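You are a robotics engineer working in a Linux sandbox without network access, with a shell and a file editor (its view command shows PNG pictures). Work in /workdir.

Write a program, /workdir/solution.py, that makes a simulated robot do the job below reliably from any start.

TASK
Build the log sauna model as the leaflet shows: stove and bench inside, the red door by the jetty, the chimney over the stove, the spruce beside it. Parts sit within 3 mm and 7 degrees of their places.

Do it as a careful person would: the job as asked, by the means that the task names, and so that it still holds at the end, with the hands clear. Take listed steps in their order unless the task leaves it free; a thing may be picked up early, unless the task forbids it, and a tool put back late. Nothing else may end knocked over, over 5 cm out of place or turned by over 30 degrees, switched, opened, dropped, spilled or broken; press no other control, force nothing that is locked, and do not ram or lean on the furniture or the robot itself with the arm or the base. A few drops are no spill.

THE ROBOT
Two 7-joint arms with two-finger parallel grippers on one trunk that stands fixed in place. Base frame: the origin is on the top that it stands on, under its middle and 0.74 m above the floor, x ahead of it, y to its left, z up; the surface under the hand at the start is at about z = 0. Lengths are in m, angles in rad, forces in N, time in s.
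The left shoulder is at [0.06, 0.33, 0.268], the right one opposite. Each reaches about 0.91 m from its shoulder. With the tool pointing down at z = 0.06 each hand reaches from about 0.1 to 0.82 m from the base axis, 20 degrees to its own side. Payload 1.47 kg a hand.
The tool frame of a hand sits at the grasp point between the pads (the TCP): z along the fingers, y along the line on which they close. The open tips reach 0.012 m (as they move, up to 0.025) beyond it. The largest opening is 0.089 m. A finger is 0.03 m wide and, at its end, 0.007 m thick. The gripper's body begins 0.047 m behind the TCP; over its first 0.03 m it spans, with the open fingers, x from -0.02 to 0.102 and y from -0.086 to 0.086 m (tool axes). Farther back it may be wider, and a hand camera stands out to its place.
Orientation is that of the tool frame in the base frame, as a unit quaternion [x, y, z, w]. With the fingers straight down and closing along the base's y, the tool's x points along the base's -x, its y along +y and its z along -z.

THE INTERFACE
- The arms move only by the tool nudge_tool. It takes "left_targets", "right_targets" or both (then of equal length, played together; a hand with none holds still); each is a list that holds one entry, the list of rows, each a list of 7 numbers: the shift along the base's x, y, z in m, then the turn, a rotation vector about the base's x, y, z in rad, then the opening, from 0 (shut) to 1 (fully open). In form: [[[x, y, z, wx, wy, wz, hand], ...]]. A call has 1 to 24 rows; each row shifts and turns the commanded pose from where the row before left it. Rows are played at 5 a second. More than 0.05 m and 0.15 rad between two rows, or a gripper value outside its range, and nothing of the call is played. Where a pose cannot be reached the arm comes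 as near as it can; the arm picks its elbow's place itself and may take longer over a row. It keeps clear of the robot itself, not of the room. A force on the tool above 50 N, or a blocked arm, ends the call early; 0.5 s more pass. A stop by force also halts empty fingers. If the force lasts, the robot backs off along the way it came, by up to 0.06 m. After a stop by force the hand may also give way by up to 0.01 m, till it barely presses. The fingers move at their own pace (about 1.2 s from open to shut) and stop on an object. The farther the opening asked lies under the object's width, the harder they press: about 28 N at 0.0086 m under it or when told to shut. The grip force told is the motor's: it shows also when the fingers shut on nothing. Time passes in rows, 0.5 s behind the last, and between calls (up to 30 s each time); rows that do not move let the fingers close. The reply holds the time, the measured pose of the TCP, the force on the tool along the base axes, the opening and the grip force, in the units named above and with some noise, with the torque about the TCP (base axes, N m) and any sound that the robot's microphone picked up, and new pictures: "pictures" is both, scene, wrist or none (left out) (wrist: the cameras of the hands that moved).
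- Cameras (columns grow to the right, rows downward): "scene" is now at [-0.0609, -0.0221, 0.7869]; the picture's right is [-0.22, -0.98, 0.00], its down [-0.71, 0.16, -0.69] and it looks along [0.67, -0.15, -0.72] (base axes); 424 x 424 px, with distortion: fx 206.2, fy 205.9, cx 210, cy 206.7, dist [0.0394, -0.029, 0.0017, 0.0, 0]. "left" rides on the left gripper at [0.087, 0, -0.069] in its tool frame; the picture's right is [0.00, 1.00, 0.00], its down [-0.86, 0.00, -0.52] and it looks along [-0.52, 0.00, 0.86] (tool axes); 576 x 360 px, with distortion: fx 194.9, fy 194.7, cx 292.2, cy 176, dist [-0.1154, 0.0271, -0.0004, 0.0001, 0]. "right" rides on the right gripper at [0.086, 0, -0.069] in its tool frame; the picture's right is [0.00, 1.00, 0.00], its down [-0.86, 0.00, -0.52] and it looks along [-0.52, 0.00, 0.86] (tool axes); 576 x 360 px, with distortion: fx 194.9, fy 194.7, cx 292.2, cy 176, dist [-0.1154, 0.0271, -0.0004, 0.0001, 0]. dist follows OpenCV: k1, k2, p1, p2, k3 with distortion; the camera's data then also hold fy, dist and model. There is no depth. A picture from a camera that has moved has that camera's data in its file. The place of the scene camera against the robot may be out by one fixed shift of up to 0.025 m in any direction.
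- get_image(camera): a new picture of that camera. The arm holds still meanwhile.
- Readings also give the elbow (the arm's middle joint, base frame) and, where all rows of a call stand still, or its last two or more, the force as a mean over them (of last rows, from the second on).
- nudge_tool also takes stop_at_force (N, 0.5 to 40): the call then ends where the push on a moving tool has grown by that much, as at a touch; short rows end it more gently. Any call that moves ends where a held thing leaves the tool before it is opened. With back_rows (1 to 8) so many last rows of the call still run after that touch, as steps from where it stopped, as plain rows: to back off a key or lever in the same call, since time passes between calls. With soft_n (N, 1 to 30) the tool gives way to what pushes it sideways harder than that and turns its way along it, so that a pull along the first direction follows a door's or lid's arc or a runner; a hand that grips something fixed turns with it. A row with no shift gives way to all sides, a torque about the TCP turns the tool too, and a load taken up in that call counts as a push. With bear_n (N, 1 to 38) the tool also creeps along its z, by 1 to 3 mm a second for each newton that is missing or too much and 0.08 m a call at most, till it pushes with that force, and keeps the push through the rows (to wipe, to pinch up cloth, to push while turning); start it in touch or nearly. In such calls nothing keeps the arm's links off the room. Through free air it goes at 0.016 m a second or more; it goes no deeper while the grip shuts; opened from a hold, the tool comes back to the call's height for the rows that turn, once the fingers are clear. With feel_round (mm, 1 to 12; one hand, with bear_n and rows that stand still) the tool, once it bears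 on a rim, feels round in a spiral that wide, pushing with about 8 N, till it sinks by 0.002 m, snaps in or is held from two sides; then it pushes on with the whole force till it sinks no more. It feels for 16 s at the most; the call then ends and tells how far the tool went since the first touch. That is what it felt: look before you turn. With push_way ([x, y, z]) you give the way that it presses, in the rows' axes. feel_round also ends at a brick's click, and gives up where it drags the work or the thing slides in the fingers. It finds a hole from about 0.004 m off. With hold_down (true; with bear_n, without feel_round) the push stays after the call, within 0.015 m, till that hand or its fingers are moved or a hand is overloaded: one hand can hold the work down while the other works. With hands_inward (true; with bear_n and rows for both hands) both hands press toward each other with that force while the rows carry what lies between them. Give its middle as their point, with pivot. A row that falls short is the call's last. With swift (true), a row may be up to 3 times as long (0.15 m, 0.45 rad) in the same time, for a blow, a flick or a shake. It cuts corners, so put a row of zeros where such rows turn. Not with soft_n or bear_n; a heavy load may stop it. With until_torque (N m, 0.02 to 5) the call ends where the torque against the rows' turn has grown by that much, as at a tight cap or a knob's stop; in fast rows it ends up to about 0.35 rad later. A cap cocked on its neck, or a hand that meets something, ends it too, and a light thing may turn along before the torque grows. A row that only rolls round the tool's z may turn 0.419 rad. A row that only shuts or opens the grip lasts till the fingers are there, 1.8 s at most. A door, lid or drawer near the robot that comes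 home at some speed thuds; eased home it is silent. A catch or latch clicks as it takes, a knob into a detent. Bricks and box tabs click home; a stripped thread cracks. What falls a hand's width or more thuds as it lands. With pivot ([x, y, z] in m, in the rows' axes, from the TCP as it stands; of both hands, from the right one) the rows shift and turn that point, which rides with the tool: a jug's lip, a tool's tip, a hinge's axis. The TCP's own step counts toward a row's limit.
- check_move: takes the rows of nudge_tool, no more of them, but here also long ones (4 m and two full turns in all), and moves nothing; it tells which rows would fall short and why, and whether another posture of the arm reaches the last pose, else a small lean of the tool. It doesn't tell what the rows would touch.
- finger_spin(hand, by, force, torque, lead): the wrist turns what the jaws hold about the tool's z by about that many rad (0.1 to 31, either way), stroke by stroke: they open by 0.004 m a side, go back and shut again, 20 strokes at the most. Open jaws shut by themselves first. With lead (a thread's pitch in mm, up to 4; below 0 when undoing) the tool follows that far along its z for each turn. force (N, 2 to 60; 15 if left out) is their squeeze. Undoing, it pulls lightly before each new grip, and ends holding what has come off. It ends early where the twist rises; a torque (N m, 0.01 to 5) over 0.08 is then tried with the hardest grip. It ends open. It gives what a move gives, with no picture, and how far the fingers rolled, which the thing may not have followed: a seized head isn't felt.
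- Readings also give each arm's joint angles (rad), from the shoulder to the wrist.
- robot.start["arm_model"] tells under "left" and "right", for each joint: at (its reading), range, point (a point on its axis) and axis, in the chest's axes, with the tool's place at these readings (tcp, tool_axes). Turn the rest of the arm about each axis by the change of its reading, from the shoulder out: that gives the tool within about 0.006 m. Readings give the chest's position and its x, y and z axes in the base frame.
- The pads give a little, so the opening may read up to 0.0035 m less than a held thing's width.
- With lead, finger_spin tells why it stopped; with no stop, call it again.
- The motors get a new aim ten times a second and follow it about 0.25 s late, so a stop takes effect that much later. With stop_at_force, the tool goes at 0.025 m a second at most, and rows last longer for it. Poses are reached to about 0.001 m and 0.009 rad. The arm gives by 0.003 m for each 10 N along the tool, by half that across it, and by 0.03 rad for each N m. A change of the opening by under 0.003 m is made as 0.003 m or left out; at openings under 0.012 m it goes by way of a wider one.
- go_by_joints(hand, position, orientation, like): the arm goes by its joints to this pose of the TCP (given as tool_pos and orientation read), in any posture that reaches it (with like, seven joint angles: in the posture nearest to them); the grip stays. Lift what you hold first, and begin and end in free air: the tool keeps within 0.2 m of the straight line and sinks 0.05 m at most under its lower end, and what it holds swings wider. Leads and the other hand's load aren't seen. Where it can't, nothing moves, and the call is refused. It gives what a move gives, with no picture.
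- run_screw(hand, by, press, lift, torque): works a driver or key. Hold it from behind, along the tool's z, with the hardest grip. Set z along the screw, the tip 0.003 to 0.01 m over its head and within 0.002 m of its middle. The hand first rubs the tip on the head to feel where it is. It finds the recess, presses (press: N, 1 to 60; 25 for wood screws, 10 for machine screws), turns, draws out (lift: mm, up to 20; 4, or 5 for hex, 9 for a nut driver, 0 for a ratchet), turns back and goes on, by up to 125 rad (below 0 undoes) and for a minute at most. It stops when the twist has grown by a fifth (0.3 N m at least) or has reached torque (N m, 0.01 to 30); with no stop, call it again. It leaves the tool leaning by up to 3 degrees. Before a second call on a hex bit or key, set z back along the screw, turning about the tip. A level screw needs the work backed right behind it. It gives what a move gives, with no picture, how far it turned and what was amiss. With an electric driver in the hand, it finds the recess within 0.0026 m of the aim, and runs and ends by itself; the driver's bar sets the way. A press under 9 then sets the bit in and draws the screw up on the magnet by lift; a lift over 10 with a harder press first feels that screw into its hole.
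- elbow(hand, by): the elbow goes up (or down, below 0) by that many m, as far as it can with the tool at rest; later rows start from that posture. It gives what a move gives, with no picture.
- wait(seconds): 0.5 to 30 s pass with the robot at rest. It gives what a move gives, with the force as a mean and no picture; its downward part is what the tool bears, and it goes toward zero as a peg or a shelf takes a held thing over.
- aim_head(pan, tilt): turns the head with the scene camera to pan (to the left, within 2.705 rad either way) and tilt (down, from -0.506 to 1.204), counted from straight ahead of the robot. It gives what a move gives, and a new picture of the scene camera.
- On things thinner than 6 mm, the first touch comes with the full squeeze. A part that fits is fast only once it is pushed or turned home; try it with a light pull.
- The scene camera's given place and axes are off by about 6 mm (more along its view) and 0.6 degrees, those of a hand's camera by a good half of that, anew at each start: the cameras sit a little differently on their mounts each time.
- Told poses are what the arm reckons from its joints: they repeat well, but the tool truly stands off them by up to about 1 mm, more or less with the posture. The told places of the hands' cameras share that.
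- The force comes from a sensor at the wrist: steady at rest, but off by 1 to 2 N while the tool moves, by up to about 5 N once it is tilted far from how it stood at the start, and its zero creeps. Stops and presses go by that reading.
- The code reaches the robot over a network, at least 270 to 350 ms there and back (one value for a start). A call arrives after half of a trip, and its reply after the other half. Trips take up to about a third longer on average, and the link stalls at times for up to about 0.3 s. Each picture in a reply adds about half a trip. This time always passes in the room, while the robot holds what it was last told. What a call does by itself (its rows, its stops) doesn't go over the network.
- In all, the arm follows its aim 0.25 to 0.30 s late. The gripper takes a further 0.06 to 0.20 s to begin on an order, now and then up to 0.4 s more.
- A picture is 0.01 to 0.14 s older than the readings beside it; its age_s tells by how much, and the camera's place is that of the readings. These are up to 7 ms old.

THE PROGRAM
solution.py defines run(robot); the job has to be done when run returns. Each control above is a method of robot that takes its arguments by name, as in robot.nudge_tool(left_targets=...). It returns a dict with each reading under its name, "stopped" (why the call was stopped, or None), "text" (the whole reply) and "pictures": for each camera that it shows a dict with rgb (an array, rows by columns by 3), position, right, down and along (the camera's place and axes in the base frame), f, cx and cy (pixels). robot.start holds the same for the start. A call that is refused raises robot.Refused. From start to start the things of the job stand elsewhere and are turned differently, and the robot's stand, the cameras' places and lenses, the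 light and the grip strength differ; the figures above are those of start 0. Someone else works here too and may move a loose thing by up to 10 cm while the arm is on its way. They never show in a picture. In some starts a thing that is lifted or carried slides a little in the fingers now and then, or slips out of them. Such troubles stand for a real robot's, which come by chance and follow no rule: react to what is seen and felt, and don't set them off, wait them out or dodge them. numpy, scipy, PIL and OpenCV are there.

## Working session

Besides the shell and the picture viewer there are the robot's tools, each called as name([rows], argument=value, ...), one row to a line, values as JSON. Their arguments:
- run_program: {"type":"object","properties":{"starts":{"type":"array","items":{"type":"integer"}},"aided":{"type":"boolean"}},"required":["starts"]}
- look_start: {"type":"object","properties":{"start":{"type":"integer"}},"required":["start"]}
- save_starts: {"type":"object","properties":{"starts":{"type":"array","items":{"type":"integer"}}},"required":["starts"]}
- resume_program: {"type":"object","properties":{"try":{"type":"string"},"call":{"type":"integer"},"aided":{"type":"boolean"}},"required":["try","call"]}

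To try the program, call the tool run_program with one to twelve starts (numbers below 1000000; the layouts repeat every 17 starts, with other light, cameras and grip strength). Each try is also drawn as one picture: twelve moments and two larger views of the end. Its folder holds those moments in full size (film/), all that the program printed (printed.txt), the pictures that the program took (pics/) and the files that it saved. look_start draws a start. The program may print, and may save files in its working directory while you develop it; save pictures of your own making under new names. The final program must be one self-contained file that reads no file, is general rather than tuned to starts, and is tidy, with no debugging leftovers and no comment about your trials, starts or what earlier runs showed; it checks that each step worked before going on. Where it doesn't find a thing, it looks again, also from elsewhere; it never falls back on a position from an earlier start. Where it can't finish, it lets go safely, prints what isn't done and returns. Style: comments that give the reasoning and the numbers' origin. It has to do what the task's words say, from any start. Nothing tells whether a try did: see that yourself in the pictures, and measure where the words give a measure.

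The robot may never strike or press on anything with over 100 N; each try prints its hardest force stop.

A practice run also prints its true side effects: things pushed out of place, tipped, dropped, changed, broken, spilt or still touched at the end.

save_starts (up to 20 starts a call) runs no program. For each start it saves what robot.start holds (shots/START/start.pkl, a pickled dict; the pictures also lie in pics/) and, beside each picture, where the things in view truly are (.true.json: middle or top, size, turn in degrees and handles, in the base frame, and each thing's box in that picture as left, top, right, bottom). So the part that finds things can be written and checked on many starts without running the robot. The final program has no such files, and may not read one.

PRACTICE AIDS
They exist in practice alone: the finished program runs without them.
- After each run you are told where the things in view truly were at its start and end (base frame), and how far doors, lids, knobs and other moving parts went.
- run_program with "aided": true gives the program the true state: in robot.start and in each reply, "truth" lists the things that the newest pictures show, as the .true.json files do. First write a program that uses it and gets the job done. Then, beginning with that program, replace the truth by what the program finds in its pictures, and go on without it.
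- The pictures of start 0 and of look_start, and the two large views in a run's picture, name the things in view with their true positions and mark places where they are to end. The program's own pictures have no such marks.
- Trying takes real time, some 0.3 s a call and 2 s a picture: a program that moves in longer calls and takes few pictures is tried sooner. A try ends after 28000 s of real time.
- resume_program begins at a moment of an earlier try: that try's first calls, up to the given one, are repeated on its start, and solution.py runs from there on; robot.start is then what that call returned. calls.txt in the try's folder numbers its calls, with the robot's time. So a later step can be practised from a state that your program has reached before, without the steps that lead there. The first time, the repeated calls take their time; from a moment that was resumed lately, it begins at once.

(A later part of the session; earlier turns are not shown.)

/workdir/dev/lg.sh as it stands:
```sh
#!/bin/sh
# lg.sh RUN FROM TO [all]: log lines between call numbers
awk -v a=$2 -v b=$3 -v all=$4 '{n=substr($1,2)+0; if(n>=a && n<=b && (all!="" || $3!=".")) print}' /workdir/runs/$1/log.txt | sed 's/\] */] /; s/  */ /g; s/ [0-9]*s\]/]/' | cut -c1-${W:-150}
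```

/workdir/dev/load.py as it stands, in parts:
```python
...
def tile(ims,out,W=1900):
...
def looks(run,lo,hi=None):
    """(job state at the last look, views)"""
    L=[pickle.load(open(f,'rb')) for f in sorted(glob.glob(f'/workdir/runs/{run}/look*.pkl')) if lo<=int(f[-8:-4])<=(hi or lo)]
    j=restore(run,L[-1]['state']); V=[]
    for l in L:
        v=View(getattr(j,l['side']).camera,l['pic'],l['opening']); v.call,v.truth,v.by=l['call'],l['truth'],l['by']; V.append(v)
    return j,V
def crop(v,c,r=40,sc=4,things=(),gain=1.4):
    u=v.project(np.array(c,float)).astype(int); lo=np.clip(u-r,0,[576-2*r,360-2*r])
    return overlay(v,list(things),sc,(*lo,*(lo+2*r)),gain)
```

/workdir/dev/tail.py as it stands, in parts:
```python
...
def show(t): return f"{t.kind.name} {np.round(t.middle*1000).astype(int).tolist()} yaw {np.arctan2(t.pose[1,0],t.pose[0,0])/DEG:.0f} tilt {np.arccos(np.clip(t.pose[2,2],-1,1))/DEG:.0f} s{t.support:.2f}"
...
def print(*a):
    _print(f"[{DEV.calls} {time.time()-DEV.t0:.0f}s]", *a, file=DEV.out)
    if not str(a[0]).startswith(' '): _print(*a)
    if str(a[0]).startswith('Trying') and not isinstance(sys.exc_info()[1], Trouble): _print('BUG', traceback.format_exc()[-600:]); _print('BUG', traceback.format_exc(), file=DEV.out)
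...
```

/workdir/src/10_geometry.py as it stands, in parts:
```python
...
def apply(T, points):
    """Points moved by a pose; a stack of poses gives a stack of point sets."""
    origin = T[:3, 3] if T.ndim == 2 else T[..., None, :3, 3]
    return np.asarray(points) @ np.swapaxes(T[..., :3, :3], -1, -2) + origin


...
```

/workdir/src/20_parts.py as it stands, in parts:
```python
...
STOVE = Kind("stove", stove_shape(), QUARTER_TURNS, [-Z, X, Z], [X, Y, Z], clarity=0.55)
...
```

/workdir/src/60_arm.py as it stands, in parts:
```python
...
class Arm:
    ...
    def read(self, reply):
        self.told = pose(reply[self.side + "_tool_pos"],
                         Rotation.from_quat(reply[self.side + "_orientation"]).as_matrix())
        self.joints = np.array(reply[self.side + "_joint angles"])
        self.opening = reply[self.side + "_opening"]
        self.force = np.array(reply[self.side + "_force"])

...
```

```bash
cd /workdir && cat dev/tail.py && cat dev/ed.py && cat dev/t10.py && W=170 dev/lg.sh 021_start37 112 126 all
```

```text
# ---- dev tail ----
import pickle, time, traceback, sys
np.set_printoptions(precision=3, suppress=True, linewidth=170)
def show(t): return f"{t.kind.name} {np.round(t.middle*1000).astype(int).tolist()} yaw {np.arctan2(t.pose[1,0],t.pose[0,0])/DEG:.0f} tilt {np.arccos(np.clip(t.pose[2,2],-1,1))/DEG:.0f} s{t.support:.2f}"
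DEV = SimpleNamespace(calls=0, t0=time.time(), job=None, looks=0, reply=None, out=open('log.txt', 'w', buffering=1))
_print = print
def print(*a):
    _print(f"[{DEV.calls} {time.time()-DEV.t0:.0f}s]", *a, file=DEV.out)
    if not str(a[0]).startswith(' '): _print(*a)
    if str(a[0]).startswith('Trying') and not isinstance(sys.exc_info()[1], Trouble): _print('BUG', traceback.format_exc()[-600:]); _print('BUG', traceback.format_exc(), file=DEV.out)
def _wrap(cls, name, before=None, after=None):
    old = getattr(cls, name)
    def new(self, *a, **k):
        if before: before(self, *a, **k)
        r = old(self, *a, **k)
        if after: after(self, r, *a, **k)
        return r
    setattr(cls, name, new)
def _state(j):
    f = lambda t: dict(vars(t), kind=t.kind.name, corners=t.shape.corners if t.kind.name in ('table', 'obstacle') else None)
    return dict(plinth=j.plinth and f(j.plinth), **{n: [f(t) for t in getattr(j, n)] for n in ('fixtures', 'loose', 'built', 'unseen')},
                flags={k: v for k, v in vars(j).items() if isinstance(v, (int, bool, np.ndarray))},
                arms=[dict({k: v for k, v in vars(a).items() if k not in ('robot', 'chain', 'camera', 'load')}, load=a.load and f(a.load), correction=a.camera.correction, white=a.camera.white) for a in j.arms])
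class _Over(BaseException): pass
_read = Arm.read
def _readw(arm, r):
    _read(arm, r)
    if DEV.job and r is not arm.robot.start:
        DEV.calls += 1; DEV.reply = r
        print(f"      . {arm.side[0]} {sys._getframe(2).f_code.co_name}/{sys._getframe(3).f_code.co_name} t{r['clock']:.0f}", (arm.told[:3, 3] * 1000).round(1), f"o{arm.opening*1000:.1f}", arm.force, (r['stopped'] or '')[:110].replace('the force on the tool changed by as much as was asked; the commanded pose now lies on the ', 'TOUCH'), [l for l in r['text'].splitlines() if 'sound' in l or 'heard' in l] or '')
        if time.time() - DEV.t0 > LIMIT: raise _Over
Arm.read = _readw
def _looked(arm, view):
    r = DEV.reply; DEV.looks += 1
    pickle.dump(dict(call=DEV.calls, side=arm.side, pic=r['pictures'][arm.side], opening=arm.opening, truth=r.get('truth'), state=_state(DEV.job), by=sys._getframe(2).f_code.co_name), open(f'look{DEV.calls:04d}.pkl', 'wb'))
_wrap(Arm, 'look', after=_looked)
def _checkpoint(j, step):
    pickle.dump(_state(j), open(f'state{DEV.calls:04d}.pkl', 'wb')); print(' == step', step, KIT[step].name, j.troubles)
_wrap(Builder, 'advance', before=_checkpoint)
_wrap(Builder, 'survey', after=lambda j, r: [print('    ', show(t), round(t.redness or 0, 2)) for t in j.things])
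_wrap(Builder, 'note', after=lambda j, r, part, views: j.surveyed and print('   note', sys._getframe(2).f_code.co_name, show(part)))
_wrap(Builder, 'examine', before=lambda j, part, *a: print('   examine', show(part)))
_wrap(Builder, 'find_near', before=lambda j, kind, point, *a: print('   find_near', kind.name, (point * 1000).round()))
_wrap(Builder, 'sweep', before=lambda j: print('   sweep; missing', len(j.missing()), [k.name for k in j.missing()][:3]))
_wrap(Builder, 'calibrate', before=lambda j, a: setattr(DEV, 'cal', a.calibrated), after=lambda j, r, a: DEV.cal or print('   calibrated', a.side, twist_between(np.eye(4), a.camera.correction) * 1000, show(j.plinth)))
def _conf(j, part, views): DEV.before = part.pose
_wrap(Builder, 'confirm', before=_conf, after=lambda j, r, part, views: print('   confirm', r, show(part), (twist_between(DEV.before, part.pose) * 1000).round(1), round(part.redness or 0, 2)))
_sl = lambda T: round(np.arccos(np.clip(-T[2, 2], -1, 1)) / DEG)
_wrap(Builder, 'take', before=lambda j, m: print('   take', m.arm.side, show(m.part), f'cost {m.cost:.1f} final {m.final} handover {bool(m.handover)} slant', [_sl(m.part.pose @ m.frame @ m.grip.tool), _sl(m.place @ (m.handover or m).grip.tool)], 'grip', (m.grip.tool[:3, 3] * 1000).round(), 'w', round(m.grip.width * 1000)))
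_wrap(Builder, 'drag', before=lambda j, m: print('   drag', m.arm.side, show(m.part), _sl(m.part.pose @ m.drag.tool), 'to', show(Thing(m.part.kind, m.drag.way[-1]))))
_wrap(Builder, 'unload', before=lambda j, a, *r: print('   unload', a.side, a.load.kind.name, a.empty, a.load.astray))
_wrap(Builder, 'find_leaflet', after=lambda j, r: print('   leaflet', show(j.leaflet)))
_wrap(Builder, 'slide_leaflet', before=lambda j, w: print('   slide_leaflet to', show(Thing(LEAFLET, w[-1]))))
_wrap(Arm, 'way_to', after=lambda a, r, *x: print('      way', a.side[0], a.joints.round(2), r[1][-1].round(2)))
def _restore(j, d):
    kinds = {k.name: k for k in globals().values() if isinstance(k, Kind)}
    def f(x):
        k = kinds.get(x['kind']) or Kind(x['kind'], Shape([Solid(x['corners'] / MM, 'white')]), [], [-Z])
        t = Thing(k, x['pose']); vars(t).update({a: b for a, b in x.items() if a not in ('kind', 'corners')}); return t
    j.plinth = d['plinth'] and f(d['plinth']); vars(j).update(d['flags'])
    for n in ('fixtures', 'loose', 'built', 'unseen'): setattr(j, n, [f(x) for x in d[n]])
    j.leaflet = next((t for t in j.fixtures if t.kind is LEAFLET), None)
    for a, x in zip(j.arms, d['arms']):
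        vars(a).update({k: v for k, v in x.items() if k not in ('load', 'correction', 'white')})
        a.load = x['load'] and f(x['load']); a.camera.correction, a.camera.white = x['correction'], x['white']
LIMIT, _run, _Builder = 4800, run, Builder
def run(robot):
    import os, resource
    start = robot.start
    def made(robot):
        if start['clock'] > 0:
            d, n = open('/workdir/dev/resume.txt').read().split(); DEV.calls = int(n)
            robot.start = pickle.load(open(f'/workdir/runs/{d}/start.pkl', 'rb'))
        pickle.dump(robot.start, open('start.pkl', 'wb')); j = _Builder(robot)
        if start['clock'] > 0: _restore(j, pickle.load(open(f'/workdir/runs/{d}/state{int(n):04d}.pkl', 'rb')))
        DEV.job = j
        return j
    globals()['Builder'] = made
    try:
        if os.path.exists('/workdir/dev/hook.py'): exec(open('/workdir/dev/hook.py').read(), globals())
        _run(robot)
    except (Exception, _Over):
        print(traceback.format_exc()[-700:])
    pickle.dump(_state(DEV.job), open('final.pkl', 'wb'))
    print('end: built', len(DEV.job.built), f'{time.time()-DEV.t0:.0f}s cpu {time.process_time():.0f}s rss {resource.getrusage(0).ru_maxrss // 1000}')
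def sub(f,a,b):
    f='/workdir/src/'+f; s=open(f).read(); assert s.count(a)==1,(f,a,s.count(a)); open(f,'w').write(s.replace(a,b))
def between(f,a,b,new):
    f='/workdir/src/'+f; s=open(f).read(); assert s.count(a)==1,(f,a,s.count(a)); i=s.index(a); j=s.index(b,i+1) if b else len(s); open(f,'w').write(s[:i]+new+s[j:])
exec(open('/workdir/dev/load.py').read())
KINDS={k.name:k for k in list(NAMES.values())+[LEAFLET,*TRAYS]}
def world(s):
    th,c=pickle.load(open(f'/workdir/dev/world{s}.pkl','rb'))
    table=Thing(Kind("table", Shape([Solid(c/MM,'white')]), [], [-Z]), np.eye(4))
    out=[]
    for n,p,su in th:
        t=Thing(KINDS[n],p); t.support=su; out.append(t)
    return table,out
if __name__=='__main__':
  for s in map(int,sys.argv[1:]):
    st,cams,vs,P=balanced(s); tb,th=world(s); y=P.middle[1]
    S=Search(vs,[tb]+[t for t in th if t.kind is not STOVE]); t0=time.time()
    f=S.find([STOVE],((0.29,0.76),(y-0.6,y+0.48)))
    tr=[(t['centre'],t['yaw'],t['tilt']) for t in st['truth'] if 'stove' in t['name']]
    print(s,[(round(t.support,2),show(t)) for t in f],tr,round(time.time()-t0),flush=True)
    pickle.dump(([(t.kind.name,t.pose,getattr(t,'support',1)) for t in S.known if t is not tb],tb.shape.corners),open(f'/workdir/dev/world{s}.pkl','wb'))
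[112] . r play/open_to t315 [231.8 152. 78.1] o35.6 [-0.7 -0.3 0.4] 
[113] . r play/slide t317 [232.3 152.9 63.2] o35.6 [-0.3 -0.2 0.4] 
[114] . r play/slide t319 [232.6 151.7 49.4] o35.6 [-0.6 -0.3 0.6] 
[115] . r play/slide t321 [232.5 152.1 33.4] o35.6 [-0.6 -0.2 0.6] 
[116] . r play/open_to t323 [232.5 152.1 33.4] o22.0 [-0.6 -0.1 0.8] 
[117] . r play/slide t325 [233.2 152.6 79.3] o22.0 [-0.8 -0.4 0.2] 
[118] . r play/look t326 [233.2 152.6 79.1] o22.0 [-0.8 -0.3 0.2] 
[118] load 0.88 [-0.1 -0.1 0.4 -1. 1.8 1.4] 22.0
[118] way r [ 2.26 0.55 -0.83 2.15 -0.68 0.67 2.06] [ 0.35 0.01 0. 2.41 -1.75 0.21 -1.18]
[119] . r play/slide t328 [232.7 152.4 104.3] o22.0 [-0.8 -0.5 0.3] 
[120] . r travel/go t330 [300.2 128. 95.3] o22.0 [-0.1 -0.3 0.1] stopped (right hand): the arm was blocked (hand on something outside); the commanded pose is now the meas
[120] Trying again, since stopped (right hand): the arm was blocked (hand on something outside); the commanded pose is now the measured one.
[120] == step 0 stove 1
[120] unload right stove False False
[120] way r [ 1.96 0.3 -0.81 2.33 -0.94 0.31 1.72] [ 0.35 -0.06 0. 2.44 -1.56 0.2 -1.38]
[121] . r play/slide t332 [300. 127.9 184.8] o22.0 [-0.3 0.2 0.1] 
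[122] . r travel/go t337 [497.2 -51.3 189.5] o22.0 [-0.6 -0.2 0.3] 
[123] . r travel/go t339 [ 527.5 -133.4 184.9] o22.0 [-0.7 0. 0.2] 
[124] . r play/slide t343 [ 529.8 -133.4 99.2] o22.0 [-0.8 -0.4 0.5] 
[125] . r play/look t344 [ 529.8 -133.5 99.3] o22.0 [-0.8 -0.3 0.4] 
[125] load 0.9 [-0.5 0. 0.1 0.1 1.4 1.2] 22.0
[125] plinth 0.94 [-3.1 -0.4 0. -0. 0.1 -2.1]
[126] . r play/slide t347 [ 524.8 -134.2 87.7] o22.0 [-0.7 -0.3 0.7] 
```

```bash
cd /workdir && cat src/45_fit.py && W=170 dev/lg.sh 021_start36 140 210 | cut -c1-170 | grep -v "nudge_tool" | head -70
```

```text
# ---------------------------------------------------------------------------
# Exact poses from edges
# ---------------------------------------------------------------------------

class Thing:
    """Something on the table, or in a hand: its pose is then in that hand's tool frame."""

    def __init__(self, kind, place, held=False):
        self.kind, self.pose, self.held = kind, place, held
        self.support = 0.0      # how well the pictures speak for this pose
        self.examined = 0       # how often close pictures from three sides have been taken of it
        self.redness = 0.0      # of a log's middle

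    @property
    def shape(self):
        return self.kind.shape

    @property
    def middle(self):
        return apply(self.pose, self.shape.middle)

    def lies_on(self, plinth):
        return (np.abs(apply(inverse(plinth.pose), self.middle)) < plinth.shape.high)[:2].all()

    def frame(self, view):
        """From the frame that the pose is given in to the camera's."""
        return inverse(view.pose) @ view.tool if self.held else inverse(view.pose)

    def seen_from(self, view):
        return self.frame(view) @ self.pose


def unhidden(view, points, things):
    """Which of the points (camera frame) are in the picture and behind neither the hand nor these things."""
    seen = view.read(view.open_pixels, view.camera.project(points))
    for thing in things:
        if seen.any():
            back = inverse(thing.seen_from(view))
            seen[seen] = ~thing.shape.hides(apply(back, points[seen]), back[:3, 3])
    return seen


def facing(edges, eye):
    """Which edge points show from the eye (or from a stack of eyes), if nothing stands in front of them."""
    front1, front2 = (eye @ normal.T > (edges.point * normal).sum(1) for normal in (edges.n1, edges.n2))
    return edges.sharp & (front1 | front2) | edges.convex & (front1 != front2)


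def visible_edges(view, thing, others):
    """Numbers of the thing's edge points that should show in the picture."""
    edges, place = thing.shape.edges, thing.seen_from(view)
    chosen = np.flatnonzero(facing(edges, inverse(place)[:3, 3]))
    points = apply(place, edges.point[chosen] + 0.15 * MM * edges.outward[chosen])
    return chosen[unhidden(view, points, [thing] + [other for other in others if other is not thing])]


def nearest_edges(view, pixels, normals, reach):
    """How far along each normal the picture has an edge (the strongest near one), and a weight for it."""
    steps = np.arange(-reach - 1, reach + 1.01, 0.25)
    profile = 0
    for aside in (-1, 0, 1):
        where = pixels[:, None] + steps[:, None] * normals[:, None] + aside * (normals[:, None, ::-1] * [1, -1])
        profile = profile + cv2.remap(view.rgb, where.astype(np.float32), None, cv2.INTER_CUBIC) / 3
    slope, steps = length(profile[:, 6:] - profile[:, :-6]), steps[4:-4]
    before, here, after = slope[:, :-2], slope[:, 1:-1], slope[:, 2:]
    merit = here * ((here >= after) & (here > before)) * np.exp(-(steps / reach) ** 2)
    best = np.arange(len(merit)), merit.argmax(1)
    between = 0.125 * (before - after)[best] / np.minimum((before - 2 * here + after)[best], -1e-6)
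    # Grain and noise make slopes of up to about 6 grey levels.
    weight = np.clip((here[best] - 6) / 25, 0, 1) * (merit[best] > 0)
    return steps[best[1]] + np.clip(between, -0.25, 0.25), weight


def refine(doubts, views, others=(), camera=None, reaches=(4, 3, 2, 1.5, 1.5)):
    """Move things till their edges lie on those of the pictures (Gauss-Newton, from wide to narrow).

    doubts maps each thing to how far its present pose may be out (a twist's six standard deviations;
    None holds it fast). With camera, that camera's place on its mount is fitted too.
    Returns, for each thing, the share of its visible edges that the pictures bear out."""
    things = list(doubts)
    start = [thing.pose for thing in things]
    # The mount is stated to be off by a few mm and tenths of a degree.
    spread = [np.full(6, 1e-7) if d is None else d for d in doubts.values()] + [[5 * MM] * 3 + [0.01] * 3]
    stiffness = 1 / np.concatenate(spread) ** 2
    others = things + [other for other in others if other not in doubts]
    for count, reach in enumerate(reaches):
        if count in (0, len(reaches) - 2):
            pairs = [(k, view, visible_edges(view, thing, others)) for k, thing in enumerate(things) for view in views]
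        away = [twist_between(before, thing.pose) for before, thing in zip(start, things)]
        away.append(twist_between(np.eye(4), camera.correction) if camera else np.zeros(6))
        normal, right = np.diag(stiffness), -stiffness * np.concatenate(away)
        agreed, shown = np.zeros(len(things)), np.zeros(len(things))
        for k, view, chosen in pairs:
            if len(chosen) < 5:
                continue
            thing, project = things[k], view.camera.project
            place = thing.seen_from(view)
            points = apply(place, thing.shape.edges.point[chosen])
            pixels = project(points)
            gradient = (project(points[:, None] + 1e-5 * np.eye(3)) - pixels[:, None]) / 1e-5
            tangents = np.einsum("ni,nij->nj", thing.shape.edges.along[chosen] @ place[:3, :3].T, gradient)
            normals = unit(tangents[:, ::-1] * [1, -1])
            offset, weight = nearest_edges(view, pixels, normals, reach)
            agreed[k] += (np.minimum(3 * weight, 1) * (np.abs(offset) < 1)).sum()
            shown[k] += len(chosen)
            # Points nearer than 2 pixels to each other tell no more than one would.
            weight *= np.minimum(length(tangents) * thing.shape.spacing / 2, 1) / (1 + (3 * offset / reach) ** 2)
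            pull = np.einsum("nij,nj->ni", gradient, normals)
            turned = thing.frame(view)[:3, :3]
            jacobian = np.c_[pull @ turned, np.cross(points - place[:3, 3], pull) @ turned,
                             -pull, np.cross(pull, points)]
            jacobian[:, 6:] *= view.camera is camera
            unknowns = np.r_[6 * k:6 * k + 6, -6:0]
            normal[np.ix_(unknowns, unknowns)] += jacobian.T @ (jacobian * weight[:, None])
            right[unknowns] += jacobian.T @ (offset * weight)
        *steps, mount_step = np.linalg.solve(normal, right).reshape(-1, 6)
        for thing, step in zip(things, steps):
            thing.pose = twisted(thing.pose, step)
        if camera:
            camera.correction = camera.correction @ twisted(np.eye(4), mount_step)
    return dict(zip(things, agreed / np.maximum(shown, 1)))


def best_fit(thing, starts, doubts, views, others=(), handicaps=0.0):
    """Fit a thing from several poses, since an edge is easily taken for its neighbour. The fit that
    is borne out best, less its handicap, is kept; its share of edges borne out is returned."""
    fits, others = [Thing(thing.kind, start, thing.held) for start in starts], [t for t in others if t is not thing]
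    agreed = np.array([refine({fit: doubts}, views, others, reaches=(2.5, 2, 1.5, 1.5))[fit] for fit in fits])
    best = np.argmax(agreed - handicaps)
    thing.pose = fits[best].pose
    return agreed[best]


def edge_match(thing, places, views):
    """How near the pictures' edges would lie to the thing's own in each of these poses (up to 1)."""
    edges = thing.shape.edges
    some = np.linspace(0, len(edges.point) - 1, 150 if edges.sharp.mean() > 0.5 else 300).astype(int)
    edges = SimpleNamespace(**{name: column[some] for name, column in vars(edges).items()})
    total, count = 0, 1e-9
    for view in views:
        seen = thing.frame(view) @ places
        pixels, onward = (view.camera.project(apply(seen, edges.point + step * edges.along).astype(np.float32))
                          for step in (0, MM))
        shown = facing(edges, inverse(seen)[:, :3, 3]) & view.read(view.open_pixels, pixels)
        layer = np.rint(np.arctan2(*(onward - pixels).T[::-1]).T * 8 / np.pi).astype(int) % 8
        total, count = total + (view.read(view.edge_nearness, pixels, layer) * shown).sum(1) / 255, count + shown.sum(1)
    return total / count


def doubt(across, up, lean, yaw):
    """Standard deviations of a pose, in mm and degrees."""
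    return np.array([across * MM, across * MM, up * MM, lean * DEG, lean * DEG, yaw * DEG])


[141] confirm False stove [463, 0, 10] yaw -3 tilt 90 s0.00 [0. 0. 0. 0. 0. 0.] 0
[141] find_near stove [463. 0. 10.]
[141] way r [ 0.76 0.24 -0.04 2.33 -0.02 0.27 2.31] [ 0.64 0.25 0. 1.93 -0. 0.96 -1.72]
[144] way r [ 0.57 0.25 0.07 1.94 -0.02 0.96 -1.7 ] [ 0.72 0.18 0. 2.02 -0. 0.94 0.72]
[146] note find_near stove [538, 69, 10] yaw 178 tilt 90 s0.64
[146] Trying again, since the stove did not show where it had been seen.
[146] == step 0 stove 1
[146] take right stove [538, 69, 10] yaw 178 tilt 90 s0.64 cost 21.8 final False handover False slant [15, 15] grip [-21. -6. 17.] w 35
[146] way r [ 0.72 0.18 -0. 2.02 -0. 0.94 0.72] [0.63 0.54 0. 1.7 0.32 0.8 1.9 ]
[149] confirm True stove [538, 68, 11] yaw 169 tilt 90 s0.67 [ 0.2 -1.3 0.8 0.7 -0.2 -0.2] 0
[156] load 0.77 [-0.6 0. 0.3 -0.5 2.7 -2.2] 34.7
[156] way r [ 0.63 0.59 -0.01 1.72 0.35 0.73 1.86] [ 0.74 0.16 0. 2.2 -0.31 0.61 -2.16]
[161] load 0.61 [-0.4 0. 0.4 -0.6 4.6 -1.8] 34.7
[165] short -0.4 [ 0.6 0.5 -0.4 0.8 -1.6 -0.8] [0.1 0.2 0.4]
[169] let go 0.6 [-0.8 -1.8 -0.4 11.7 2. 1. ]
[169] == step 0 stove 1
[169] take right stove [462, -1, 10] yaw 92 tilt 91 s0.60 cost 5.7 final True handover False slant [31, 60] grip [-25. -0. 37.] w 22
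[169] way r [ 0.74 0.27 -0.01 2.24 -0.4 0.46 -2.07] [0.53 0.13 0. 2.27 0.84 0.63 1.43]
[173] confirm True stove [462, -4, 10] yaw 92 tilt 91 s0.30 [ 0.1 -2.6 0.1 1.3 0. -4.2] 0
[180] load 0.31 [-0.8 -0. 0.5 0.9 25.3 -0.8] 22.1
[180] way r [0.54 0.25 0. 2.27 1. 0.55 1.26] [-0.08 0.17 0. 2.64 0.24 -0.7 -0.09]
[182] refused leg [ 0.29 0.1 -0.06 2.44 0.53 0.04 0.73] [-0.08 0.17 0. 2.64 0.24 -0.7 -0.09]
[183] Trying again, since the robot refused a move: it found no way there; nothing moved.
[183] == step 0 stove 2
[183] unload right stove False False
[183] way r [ 1.07 0.82 -1.52 2.57 -0.67 -0.87 1.17] [ 0.31 0.72 0. 1.2 0.74 1.94 -2.3 ]
[189] load 0.22 [-0. -0. 0.2 -0.4 4.2 0.5] 22.1
[189] Trying again, since the stove sits in the fingers in no way that can be made out.
[189] == step 0 stove 3
[189] unload right stove False True
[189] way r [ 0.29 0.91 0.06 1.3 0.66 1.69 -2.47] [ 0.69 0.24 0. 1.95 -0. 0.96 0.69]
[199] let go 0.25 [-1.1 0.4 -0. 0. -2.4 10. ]
[199] examine stove [454, 1, 17] yaw 1 tilt 58 s0.25
[199] way r [ 0.69 0.34 -0. 2.02 0.01 0.78 0.68] [ 0.65 0.08 0. 2.34 0.03 0.42 -2.12]
[203] way r [ 0.65 0.2 0. 2.37 0.04 0.27 -2.14] [ 0.74 0.1 0. 2.32 -0.03 0.42 2.33]
[207] confirm False stove [454, 1, 17] yaw 1 tilt 58 s0.17 [0. 0. 0. 0. 0. 0.] 0
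[207] note examine stove [457, 2, 10] yaw -63 tilt 90 s0.68
[207] == step 0 stove 3
[207] take right stove [457, 2, 10] yaw -63 tilt 90 s0.68 cost 6.2 final True handover False slant [30, 60] grip [-25. -0. 37.] w 22
[207] way r [ 0.72 0.2 0.01 2.36 -0.04 0.28 2.34] [ 0.79 0.08 0. 2.35 -0.87 0.48 -1.61]
```

```bash
cd /workdir && cat dev/load.py && cat src/50_search.py
```

```text
import glob,pickle,time,sys,os
for _f in sorted(glob.glob('/workdir/src/*.py')): exec(compile(open(_f).read(),_f,'exec'))
np.set_printoptions(precision=3,suppress=True,linewidth=170)
def tile(ims,out,W=1900):
    rows=[];cur=[];x=0
    for im in ims:
        im=im[:,:W]
        if x+im.shape[1]>W: rows.append(cur);cur=[];x=0
        cur.append(im);x+=im.shape[1]
    rows.append(cur); o=[]; W=max(sum(i.shape[1] for i in r) for r in rows)
    for r in rows:
        h=max(i.shape[0] for i in r); a=np.zeros((h,W,3),'u1'); x=0
        for i in r: a[:i.shape[0],x:x+i.shape[1]]=i; x+=i.shape[1]
        o.append(a)
    cv2.imwrite(out,np.vstack(o))
STARTS=(17,18,19,20,22,23,24,26,28,29,32,33)
def data(s,run='010'):
    d=pickle.load(open(f'/workdir/runs/{run}_start{s}/snaps.pkl','rb'))
    cams={h:Camera(d['start']['pictures'][h]) for h in ('left','right')}
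    vs=[]
    for x in d['snaps']:
        v=View(cams[x['hand']],x['pic'],x['r'][x['hand']+'_opening']); v.tag=x['tag']; v.hand=x['hand']; v.r=x['r']; vs.append(v)
    return d['start'],cams,vs
def overlay(v,things,sc=2,roi=None,gain=1.2,only=None):
    if roi=='auto':
        uv=np.vstack([v.camera.project(apply(t.seen_from(v),t.shape.corners)) for t in (only or things)]); lo=np.clip(uv.min(0)-8,0,[560,340]).astype(int); hi=np.clip(uv.max(0)+8,lo+10,[575,359]).astype(int)
    elif roi is None: lo,hi=np.array([0,0]),np.array([576,360])
    else: lo,hi=np.array(roi[:2]),np.array(roi[2:])
    im=np.clip(v.rgb[...,::-1]*gain,0,255); im[~v.open_pixels,2]+=40
    im=cv2.resize(np.clip(im[lo[1]:hi[1],lo[0]:hi[0]],0,255).astype('u1'),None,fx=sc,fy=sc,interpolation=cv2.INTER_CUBIC)
    for t in things:
        i=visible_edges(v,t,things)
        for u in (v.camera.project(apply(t.seen_from(v),t.shape.edges.point[i]))-lo+.5)*sc-.5: cv2.circle(im,tuple(np.round(u*16).astype(int)),int(6+2*min(sc,4)),(255,255,0),-1,cv2.LINE_AA,4)
    return im
def tw(T): return twist_between(np.eye(4),T)*1000
NAMES={'sauna plinth':PLINTH,'door log':DOOR_LOG,'long log':LONG_LOG,'short log':SHORT_LOG,'model gable':GABLE,'model roof':ROOF,'model stove':STOVE,'model sauna bench':BENCH,'model chimney':CHIMNEY,'model spruce':SPRUCE}
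def calibrated(s):
    st,cams,vs=data(s)
    t=[t for t in st['truth'] if 'plinth' in t['name']][0]
    P=Thing(PLINTH,PLINTH.resting(-Z,*t['centre'][:2],t['yaw']*DEG,0)); f=f'/workdir/dev/cal{s}.pkl'
    if os.path.exists(f): P.pose,c=pickle.load(open(f,'rb'))
    else:
        c={}
        for h in ('left','right'):
            V=[v for v in vs if v.hand==h and length(v.pose[:3,3]-P.middle)<0.42]
            if not any(v.tag=='plinth' for v in V): continue
            refine({P:doubt(10,0.001,0.01,3)},V,camera=cams[h],reaches=(12,10,8,6,4))
            refine({P:doubt(10,0.001,0.01,3)},V,camera=cams[h],reaches=(4,3,3,2,2,1.5,1.5)); c[h]=cams[h].correction
        pickle.dump((P.pose,c),open(f,'wb'))
    for h in c: cams[h].correction=c[h]
    return st,cams,[v for v in vs if v.hand in c],P
def true_things(st):
    out=[]
    for t in st['truth']:
        if t.get('tilt') or 'plinth' in t['name']: continue
        k=NAMES[t['name']]; g=0.009 if t['foot_top_z'][0]>0.004 else 0
        out.append(Thing(k,k.resting(-Z,*t['centre'][:2],t['yaw']*DEG,g)))
    return out
def balanced(s):
    st,cams,vs,P=calibrated(s)
    for h in cams:
        hv=[v for v in vs if v.hand==h and v.tag=='high']
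        if hv: cams[h].balance(hv[0] if h=='right' else hv[-1])
    return st,cams,vs,P
def show(t): return f"{t.kind.name} {np.round(t.middle*1000).astype(int).tolist()} yaw {np.arctan2(t.pose[1,0],t.pose[0,0])/DEG:.0f} tilt {np.arccos(np.clip(t.pose[2,2],-1,1))/DEG:.0f}"
class _R: pass
def restore(run,state):
    r=_R(); r.start=pickle.load(open(f'/workdir/runs/{run}/start.pkl','rb')); j=Builder(r)
    kinds={k.name:k for k in globals().values() if isinstance(k,Kind)}
    def f(x):
        k=kinds.get(x['kind']) or Kind(x['kind'],Shape([Solid(x['corners']/MM,'white')]),[],[-Z])
        t=Thing(k,x['pose']); vars(t).update({a:b for a,b in x.items() if a not in('kind','corners')}); return t
    d=state if isinstance(state,dict) else pickle.load(open(f'/workdir/runs/{run}/state{state:04d}.pkl','rb'))
    j.plinth=d['plinth'] and f(d['plinth']); vars(j).update(d.get('flags',{}))
    for n in ('fixtures','loose','built','unseen'): setattr(j,n,[f(x) for x in d[n]])
    for a,x in zip(j.arms,d['arms']):
        vars(a).update({k:v for k,v in x.items() if k not in('load','correction','white')})
        a.load=x['load'] and f(x['load']); a.camera.correction,a.camera.white=x['correction'],x['white']
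    return j
def looks(run,lo,hi=None):
    """(job state at the last look, views)"""
    L=[pickle.load(open(f,'rb')) for f in sorted(glob.glob(f'/workdir/runs/{run}/look*.pkl')) if lo<=int(f[-8:-4])<=(hi or lo)]
    j=restore(run,L[-1]['state']); V=[]
    for l in L:
        v=View(getattr(j,l['side']).camera,l['pic'],l['opening']); v.call,v.truth,v.by=l['call'],l['truth'],l['by']; V.append(v)
    return j,V
def crop(v,c,r=40,sc=4,things=(),gain=1.4):
    u=v.project(np.array(c,float)).astype(int); lo=np.clip(u-r,0,[576-2*r,360-2*r])
    return overlay(v,list(things),sc,(*lo,*(lo+2*r)),gain)
# ---------------------------------------------------------------------------
# Finding things: by colour first, then by edges
# ---------------------------------------------------------------------------

def painted(view, thing):
    """The number of the thing's solid that shows at each pixel (-1: none)."""
    place = thing.seen_from(view)
    numbers, depths = np.full(view.rgb.shape[:2], -1), np.full(view.rgb.shape[:2], np.inf)
    for number, solid in enumerate(thing.shape.solids):
        corners = apply(place, solid.corners)
        # The lens bends long edges, so the window is taken round points along them.
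        pixels = view.camera.project(np.linspace(corners[:, None], corners[None], 5).reshape(-1, 3))
        (u0, v0), (u1, v1) = np.maximum([pixels.min(0) - 2, pixels.max(0) + 3], 0).astype(int)
        window = np.s_[v0:v1, u0:u1]
        planes = solid.planes @ inverse(place)
        rate = view.camera.rays[window] @ planes[:, :3].T + 1e-12
        enter = np.where(rate < 0, -planes[:, 3] / rate, 0).max(2)
        hit = (enter < np.where(rate > 0, -planes[:, 3] / rate, np.inf).min(2)) & (enter < depths[window])
        numbers[window][hit], depths[window][hit] = number, enter[hit]
    return numbers


def coloured(view, thing):
    """The pixels within the thing's outline, and how like its colour there each of them is."""
    numbers = painted(view, thing)
    likeness = np.zeros(numbers.shape)
    for colour in set(thing.shape.colours):
        where = np.isin(numbers, np.flatnonzero(thing.shape.colours == colour))
        likeness[where] = view.likeness(colour)[where]
    return numbers >= 0, likeness


def grown(mask, pixels):
    return cv2.dilate(mask.astype(np.uint8), None, iterations=pixels) > 0


def ends_first(distances):
    """Weights by the distance from a thing's middle: ends and corners tell most of its place and length."""
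    return 0.15 + (distances / distances.max(initial=1e-9)) ** 8


@functools.cache
def probes(kind, side):
    """For a thing on that side: points of it by colour, its main colour, and points round it."""
    def sample(points, count):
        odds = ends_first(length(points - shape.middle))
        return random.choice(points, count, p=odds / odds.sum())

    if kind is LEAFLET:
        return leaflet_marks(), "print", leaflet_marks()["white"]
    if kind in TRAYS:
        # Parts may hide a tray's corners, so it is told by its whole outline.
        outline = np.array([(*way / np.abs(way).max(), 0) for way in circle(1, 150)])
        inside, outside = (outline * (kind.shape.high + aside) + TRAY_HEIGHT / 2 * Z for aside in (-9 * MM, 9 * MM))
        return {"felt": inside}, "felt", outside
    shape, down, lying = kind.shape, kind.downs[side], kind.resting(kind.downs[side], 0, 0, 0, 0)
    random, steps = np.random.default_rng(0), np.linspace(-1, 1, 90) * (1.1 * shape.radius + 10 * MM)
    level = apply(inverse(lying), [(x, y, apply(lying, shape.middle)[2]) for x in steps for y in steps])
    enter, leave = shape.crossings(level, np.tile(down, (len(level), 1)))
    hit = (enter < leave).any(1)
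    # Points inside a part show its colour from every side. The flat things are probed on top.
    solid = (leave - enter).argmax(1) if kind.is_part else np.where(enter < leave, enter, np.inf).argmin(1)
    enter, leave, colours = enter[hit, solid[hit]], leave[hit, solid[hit]], shape.colours[solid[hit]]
    points = level[hit] + np.outer(enter + (leave - enter) * random.uniform(0.2, 0.9, len(enter)) * kind.is_part, down)
    names, counts = np.unique(colours, return_counts=True)
    # Small patches get more than their share: they tell the thing's front from its back.
    shares, count = np.sqrt(counts) / np.sqrt(counts).sum(), 30 + round(shape.radius / (2 * MM))
    own = {name: sample(points[colours == name], round(count * share))
           for name, share in zip(names, shares) if share > 0.15}
    if kind is STOVE:
        # Its top is as grey as the trays' felt: the four bright stones tell more of it.
        own["stone"] = np.repeat([solid.corners.mean(0) for solid in shape.solids[1:]], 8, axis=0)
    away = cv2.distanceTransform(1 - hit.reshape(90, 90).astype(np.uint8), cv2.DIST_L2, 3).ravel() * np.diff(steps)[0]
    ring = sample(level[np.abs(away - 6 * MM - 0.04 * shape.radius) < 2 * MM + 0.02 * shape.radius], count)
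    beside = length(ring[:, None] - level[hit]).argmin(1)
    return own, names[counts.argmax()], ring + np.outer((enter + leave)[beside] / 2, down)


def grid_pitch(kind):
    return 3 * MM + kind.shape.radius / 40


def around(point, reach):
    return (point[0] - reach, point[0] + reach), (point[1] - reach, point[1] + reach)


LEAST_SUPPORT, GOOD_SUPPORT = 0.1, 0.55


class Search:
    """Looks for things in some pictures. Pixels that known things account for are left out."""

    def __init__(self, views, known=()):
        self.views, self.known, self.relief = views, [], Relief([])
        self.free = {view: view.open_pixels.copy() for view in views}
        for thing in known:
            self.add(thing)

    def add(self, thing):
        self.known.append(thing)
        self.relief.add(thing)
        for view in self.views if thing.kind not in TRAYS else ():
            if thing.kind.name == "table":
                outline = painted(view, thing) < 0
            else:
                outline, likeness = coloured(view, thing)
                self.free[view] &= ~grown(likeness > 0.2, 1) | (thing.kind is LEAFLET)
            # Shadows, the floor beyond the table and some of the leaflet's print are as dark as the stove.
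            self.free[view] &= ~(grown(outline, 5) & (view.likeness("slate") + view.likeness("iron") > 0.2))

    def share(self, points, colour):
        """How like the colour each set of points looks. Near pictures count most, and
        what no picture shows counts as a third."""
        points = points.astype(np.float32)
        some = points[:, ::max(1, points.shape[1] // 2)]
        nearness = np.array([view.read(view.open_pixels, view.project(some)).any(1)
                             / length(some[:, 0] - view.pose[:3, 3]) ** 3 for view in self.views])
        nearness /= nearness.max(0) + 1e-9
        total, weight = np.full(len(points), 0.03), np.full(len(points), 0.1)
        for view, near in zip(self.views, nearness):
            chosen = np.flatnonzero(near > 0.25)
            pixels = view.project(points[chosen])
            free = view.read(self.free[view], pixels)
            total[chosen] += near[chosen] * np.where(free, view.read(view.likeness(colour), pixels), 0.1).mean(1)
            weight[chosen] += near[chosen] * np.where(free, 1, 0.3).mean(1)
        return total / weight

    def colour_match(self, kind, side, places, thinned=1):
        own, main, around = probes(kind, side)
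        match = sum(len(points) * self.share(apply(places, points[::thinned]), colour)
                    for colour, points in own.items()) / sum(map(len, own.values()))
        return match - 0.7 * self.share(apply(places, around[::thinned]), main)

    def grid(self, kind, side, area):
        """Of the poses on that side all over the area, those that fit the colours best at a first glance."""
        shape, down, pitch = kind.shape, kind.downs[side], grid_pitch(kind)
        x, y = (grid.ravel() for grid in np.meshgrid(*(np.arange(low, high, pitch) for low, high in area)))
        ground = self.relief.under(np.c_[x, y]) * kind.is_part
        if kind.is_part:
            own, main, _ = probes(kind, side)
            # The stove's middle is hidden by its stones, so a compact part is tried at a few points.
            points = own[main][:6] if shape.radius < 0.025 else shape.middle[None]
            shares = self.share(apply(kind.resting(down, x, y, 0, ground), points), main)
            likely = np.argsort(-shares)[:np.clip((shares > 0.6 * shares.max()).sum(), 100, 2000)]
            x, y, ground = x[likely], y[likely], ground[likely]
        alike = np.isclose(kind.symmetries[:, :3, :3] @ down @ down, 1).sum()
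        # The trays stand about square to the table's edge.
        yaws = np.arange(*((-0.4, 0.4) if kind in TRAYS else (0, 2 * np.pi / alike)), 1.5 * pitch / shape.radius)
        places = kind.resting(down, x[:, None], y[:, None], yaws, ground[:, None]).reshape(-1, 4, 4)
        matches = [self.colour_match(kind, side, some, 4) for some in np.array_split(places, len(places) // 20000 + 1)]
        return places[np.argsort(-np.concatenate(matches))[:3000]]

    def guesses(self, kind, side, area, count):
        """So many different poses on that side that fit the pictures well, each bettered by random steps."""
        def match(places):
            # In a small area there is time to weigh the edges as well.
            colours = self.colour_match(kind, side, places)
            return colours if np.ptp(area[0]) > 0.06 else colours / 2 + edge_match(
                Thing(kind, places[0]), places, self.nearest_views(Thing(kind, places[0]), 4))

        places = self.grid(kind, side, area)
        middle, random = pose(kind.shape.middle), np.random.default_rng(0)
        places = places[np.argsort(-match(places))] @ middle
        spread = grid_pitch(kind) * np.array([0.5, 0.5, 0, 0, 0, 1 / kind.shape.radius])
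        for _ in range(count):
            best = places[0]
            for scale in (2.5, 1.5, 0.8, 0.4):
                tries = twisted(best, np.r_[[np.zeros(6)], random.normal(size=(100, 6)) * spread * scale])
                matches = match(tries @ inverse(middle))
                best = tries[matches.argmax()]
            yield matches.max(), best @ inverse(middle)
            others = inverse(places[0]) @ places
            aside = length(others[:, :3, 3] / np.minimum(kind.shape.high - kind.shape.low, 0.1)) > 0.7
            turned = np.abs(np.diagonal(others, axis1=1, axis2=2)).min(1) < np.cos(20 * DEG)
            places = places[aside | turned]
            if not len(places):
                break

    def variants(self, kind, place):
        """Poses that colours hardly tell from this one: end for end, and leaning on what lies under it."""
        places, middle = [place], pose(kind.shape.middle)
        if kind.is_part and len(kind.symmetries) != 4:
            places.append(twisted(place @ middle, [0, 0, 0, 0, 0, np.pi]) @ inverse(middle))
        if kind.is_part and np.ptp(self.relief.under(apply(place, kind.shape.corners))) > 3 * MM:
            for flat, pivot in itertools.product(list(places), (X, -X, Y, -Y)):
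                leaning = self.relief.let_down(kind.shape, flat, 0.1 * kind.shape.radius * pivot)
                if min(gap(leaning, other)[1] for other in places) > 2 * DEG:
                    places.append(leaning)
        return places

    def nearest_views(self, thing, count=5):
        points = apply(thing.pose, thing.shape.edges.point[::20])
        worth = np.array([(view.read(view.open_pixels, view.project(points)) / length(points - view.pose[:3, 3]) ** 2).sum()
                          for view in self.views])
        return [self.views[k] for k in np.argsort(-worth)[:count] if worth[k] > 0.15 * worth.max()]

    def colour_support(self, thing, in_front):
        """How well its colours fill the thing's outline, less a part of how much they spill over it.
        Pixels of known things count as far as it is sure to be in front of them (0 to 1)."""
        sums = np.zeros((2, 2))
        for view in self.nearest_views(thing):
            (outline, likeness), free = coloured(view, thing), self.free[view]
            zones = ((outline & view.open_pixels, np.where(free, likeness, 0.3 + in_front * (likeness - 0.3))),
                     (free & grown(outline, 3) & ~grown(outline, 1), view.likeness(probes(thing.kind, 0)[1])))
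            for k, (zone, values) in enumerate(zones):
                weights = ends_first(length(np.argwhere(zone)[:, ::-1] - view.project(thing.middle)))
                sums[k] += weights @ values[zone], weights.sum()
        inside, outside = sums[:, 0] / (sums[:, 1] + 1e-9)
        return inside - 0.6 * outside

    def afloat(self, part):
        """How far a part is above what it should rest on (below 0: sunk into it), with 1.5 mm of doubt sideways."""
        points = apply(part.pose, part.shape.skin(4 * MM))
        grounds = np.array([self.relief.under(points + (*aside, 0)) for aside in circle(1.5 * MM * np.sqrt(2), 4)])
        least, most = (np.percentile(points[:, 2] - ground, 1) for ground in (grounds.max(0), grounds.min(0)))
        return np.clip(0, least, most)

    def support(self, thing):
        """Fit the thing to the edges, and tell how well edges and colours then speak for it (up to 1)."""
        doubts = {thing: doubt(5, 1, 0.3, 5) if thing.kind.is_part else doubt(8, 0.001, 0.001, 3)}
        reaches = (9, 7, 5, 4, 3, 2, 1.5, 1.5)[0 if thing.shape.radius > 0.1 else 2:]
        edges = refine(doubts, self.nearest_views(thing), self.known, reaches=reaches)[thing]
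        if thing.kind.is_part:
            edges /= 1 + (self.afloat(thing) / (4 * MM)) ** 4
        # On the cabin wood lies on wood. There the edges decide: a log that is not there has up to 0.67 of them.
        on_plinth = any(other.kind is PLINTH and thing.lies_on(other) for other in self.known)
        return edges * self.colour_support(thing, on_plinth * np.clip((edges - 0.65) / 0.1, 0, 1)) if edges > 0.15 else 0.0

    def candidates(self, kind, area, tries):
        """Things fitted to the edges from the best guesses on each side, with their support."""
        guesses = [guess for side in range(len(kind.downs)) for guess in self.guesses(kind, side, area, tries)]
        least = max(match for match, _ in guesses) - 0.35
        things = [Thing(kind, variant) for match, place in guesses if match >= least
                  for variant in self.variants(kind, place)]
        return {thing: self.support(thing) for thing in things}

    def bettered(self, thing, support):
        """The best of a doubtful fit and of fits begun near it, on all sides, with its support."""
        supports, random = {thing: support}, np.random.default_rng(0)
        if support < GOOD_SUPPORT and thing.shape.radius < 0.1:
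            supports |= self.candidates(thing.kind, around(thing.middle, 10 * MM), 3 if len(thing.kind.downs) < 4 else 1)
        middle, size = pose(thing.shape.middle), thing.shape.high - thing.shape.low
        for _ in range(int(support < GOOD_SUPPORT) + int(support < 0.7)):
            best = max(supports, key=supports.get)
            shifts = random.normal(size=(4, 3)) * (MM + np.minimum(size / 15, 8 * MM)) @ best.pose[:3, :3].T * [1, 1, 0]
            turns = np.outer(random.normal(size=4), UP) * 6 * MM / thing.shape.radius
            places = twisted(best.pose @ middle, np.c_[shifts, turns]) @ inverse(middle)
            if thing.kind.is_part:
                places[::2] = [self.relief.let_down(thing.shape, place, 0) for place in places[::2]]
            supports |= {other: self.support(other) for other in (Thing(thing.kind, place) for place in places)}
        return max(supports.items(), key=lambda item: item[1])

    def find(self, wanted, area, least=LEAST_SUPPORT):
        """Things of the kinds that are listed, within the area ((x from, to), (y from, to)). The best
        supported one is taken first, since a part of a log or a gable looks much like another part."""
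        found, wanted = [], list(wanted)
        for _ in range(len(wanted)):
            # Each round sees more clearly, with more of the pictures accounted for.
            supports = {}
            for kind in dict.fromkeys(wanted):
                supports |= self.candidates(kind, area, wanted.count(kind) + 3)
            ranked = sorted(supports.items(), key=lambda item: -item[1])
            good = [item for item in ranked if item[1] > GOOD_SUPPORT]
            if not good:
                good = [max((self.bettered(*item) for item in ranked[:2]), key=lambda item: item[1])]
            if good[0][1] < least:
                break
            for thing, support in good:
                if thing.kind in wanted and all(other.shape.depths(apply(inverse(other.pose), thing.middle)).min() > 5 * MM
                                                for other in found):
                    thing, thing.support = self.bettered(thing, support) if support > GOOD_SUPPORT else (thing, support)
                    found.append(thing)
                    wanted.remove(thing.kind)
                    self.add(thing)
            if not wanted:
                break
        return found

    def find_table(self, middle):
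        """The table's top: the hull of the large white patches at its level that reach into the work area."""
        x, y = np.meshgrid(np.arange(-0.35, 0.5, 0.004) + middle[0], np.arange(-0.9, 0.9, 0.004) + middle[1])
        points = np.dstack([x, y, 0 * x]).reshape(-1, 3)
        # Pale chairs beside the table get up to 0.7.
        white = (self.share(points[:, None], "white") > 0.8).reshape(x.shape).astype(np.uint8)
        _, patches, stats, _ = cv2.connectedComponentsWithStats(cv2.morphologyEx(white, cv2.MORPH_OPEN, np.ones((4, 4))))
        within = np.isin(patches, patches[(np.abs(x - 0.52) < 0.2) & (np.abs(y - middle[1]) < 0.55)])
        top = points[((patches > 0) & within & (stats[patches, cv2.CC_STAT_AREA] > 200)).ravel(), :2] / MM
        outline = cv2.approxPolyDP(cv2.convexHull(top.astype(np.float32)), 4, True)[:, 0]
        table = Thing(Kind("table", Shape([prism(outline, -1, 0, "white", axis=2)])), np.eye(4))
        self.add(table)
        return table
```

```bash
cd /workdir && cat > dev/t9.py <<'EOF'
__name__='x'; exec(open('/workdir/dev/t10.py').read())
ims=[]
for c in (149,156,161,169,173,180,189,207):
    j,V=looks('021_start36',c); v=V[0]
    t=j.right.load or [p for p in j.loose if p.kind is STOVE][0]
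    mid=t.middle if not t.held else apply(v.tool,t.middle)
    print(c,[(x['centre'],x['yaw'],x.get('tilt')) for x in v.truth if 'stove' in x['name']], show(t))
    ims+= [crop(v,mid,45,3,[],1.8),crop(v,mid,45,3,[t],1.8)]
tile(ims,'/workdir/v/a.png',1620)
EOF
python3 dev/t9.py
```

```text
149 [([0.534, 0.067, 0.011], 5.0, 90)] stove [538, 69, 10] yaw 178 tilt 90
156 [([0.538, 0.067, 0.056], -1.0, 90)] stove [0, 0, 21] yaw -0 tilt 90
161 [([0.463, -0.003, 0.057], -63.0, 90)] stove [-1, 0, 21] yaw -0 tilt 90
169 [([0.462, -0.003, 0.011], -91.0, 90)] stove [463, 0, 11] yaw 25 tilt 90
173 [([0.462, -0.003, 0.011], -91.0, 90)] stove [462, -1, 10] yaw 92 tilt 91
180 [([0.463, -0.003, 0.056], -22.0, 90)] stove [-5, 0, 31] yaw -0 tilt 120
189 [([0.463, -0.002, 0.061], 150.0, 179)] stove [-6, 0, 32] yaw -0 tilt 121
207 [([0.457, -0.001, 0.011], 0.0, 90)] stove [454, 1, 17] yaw 1 tilt 58
```

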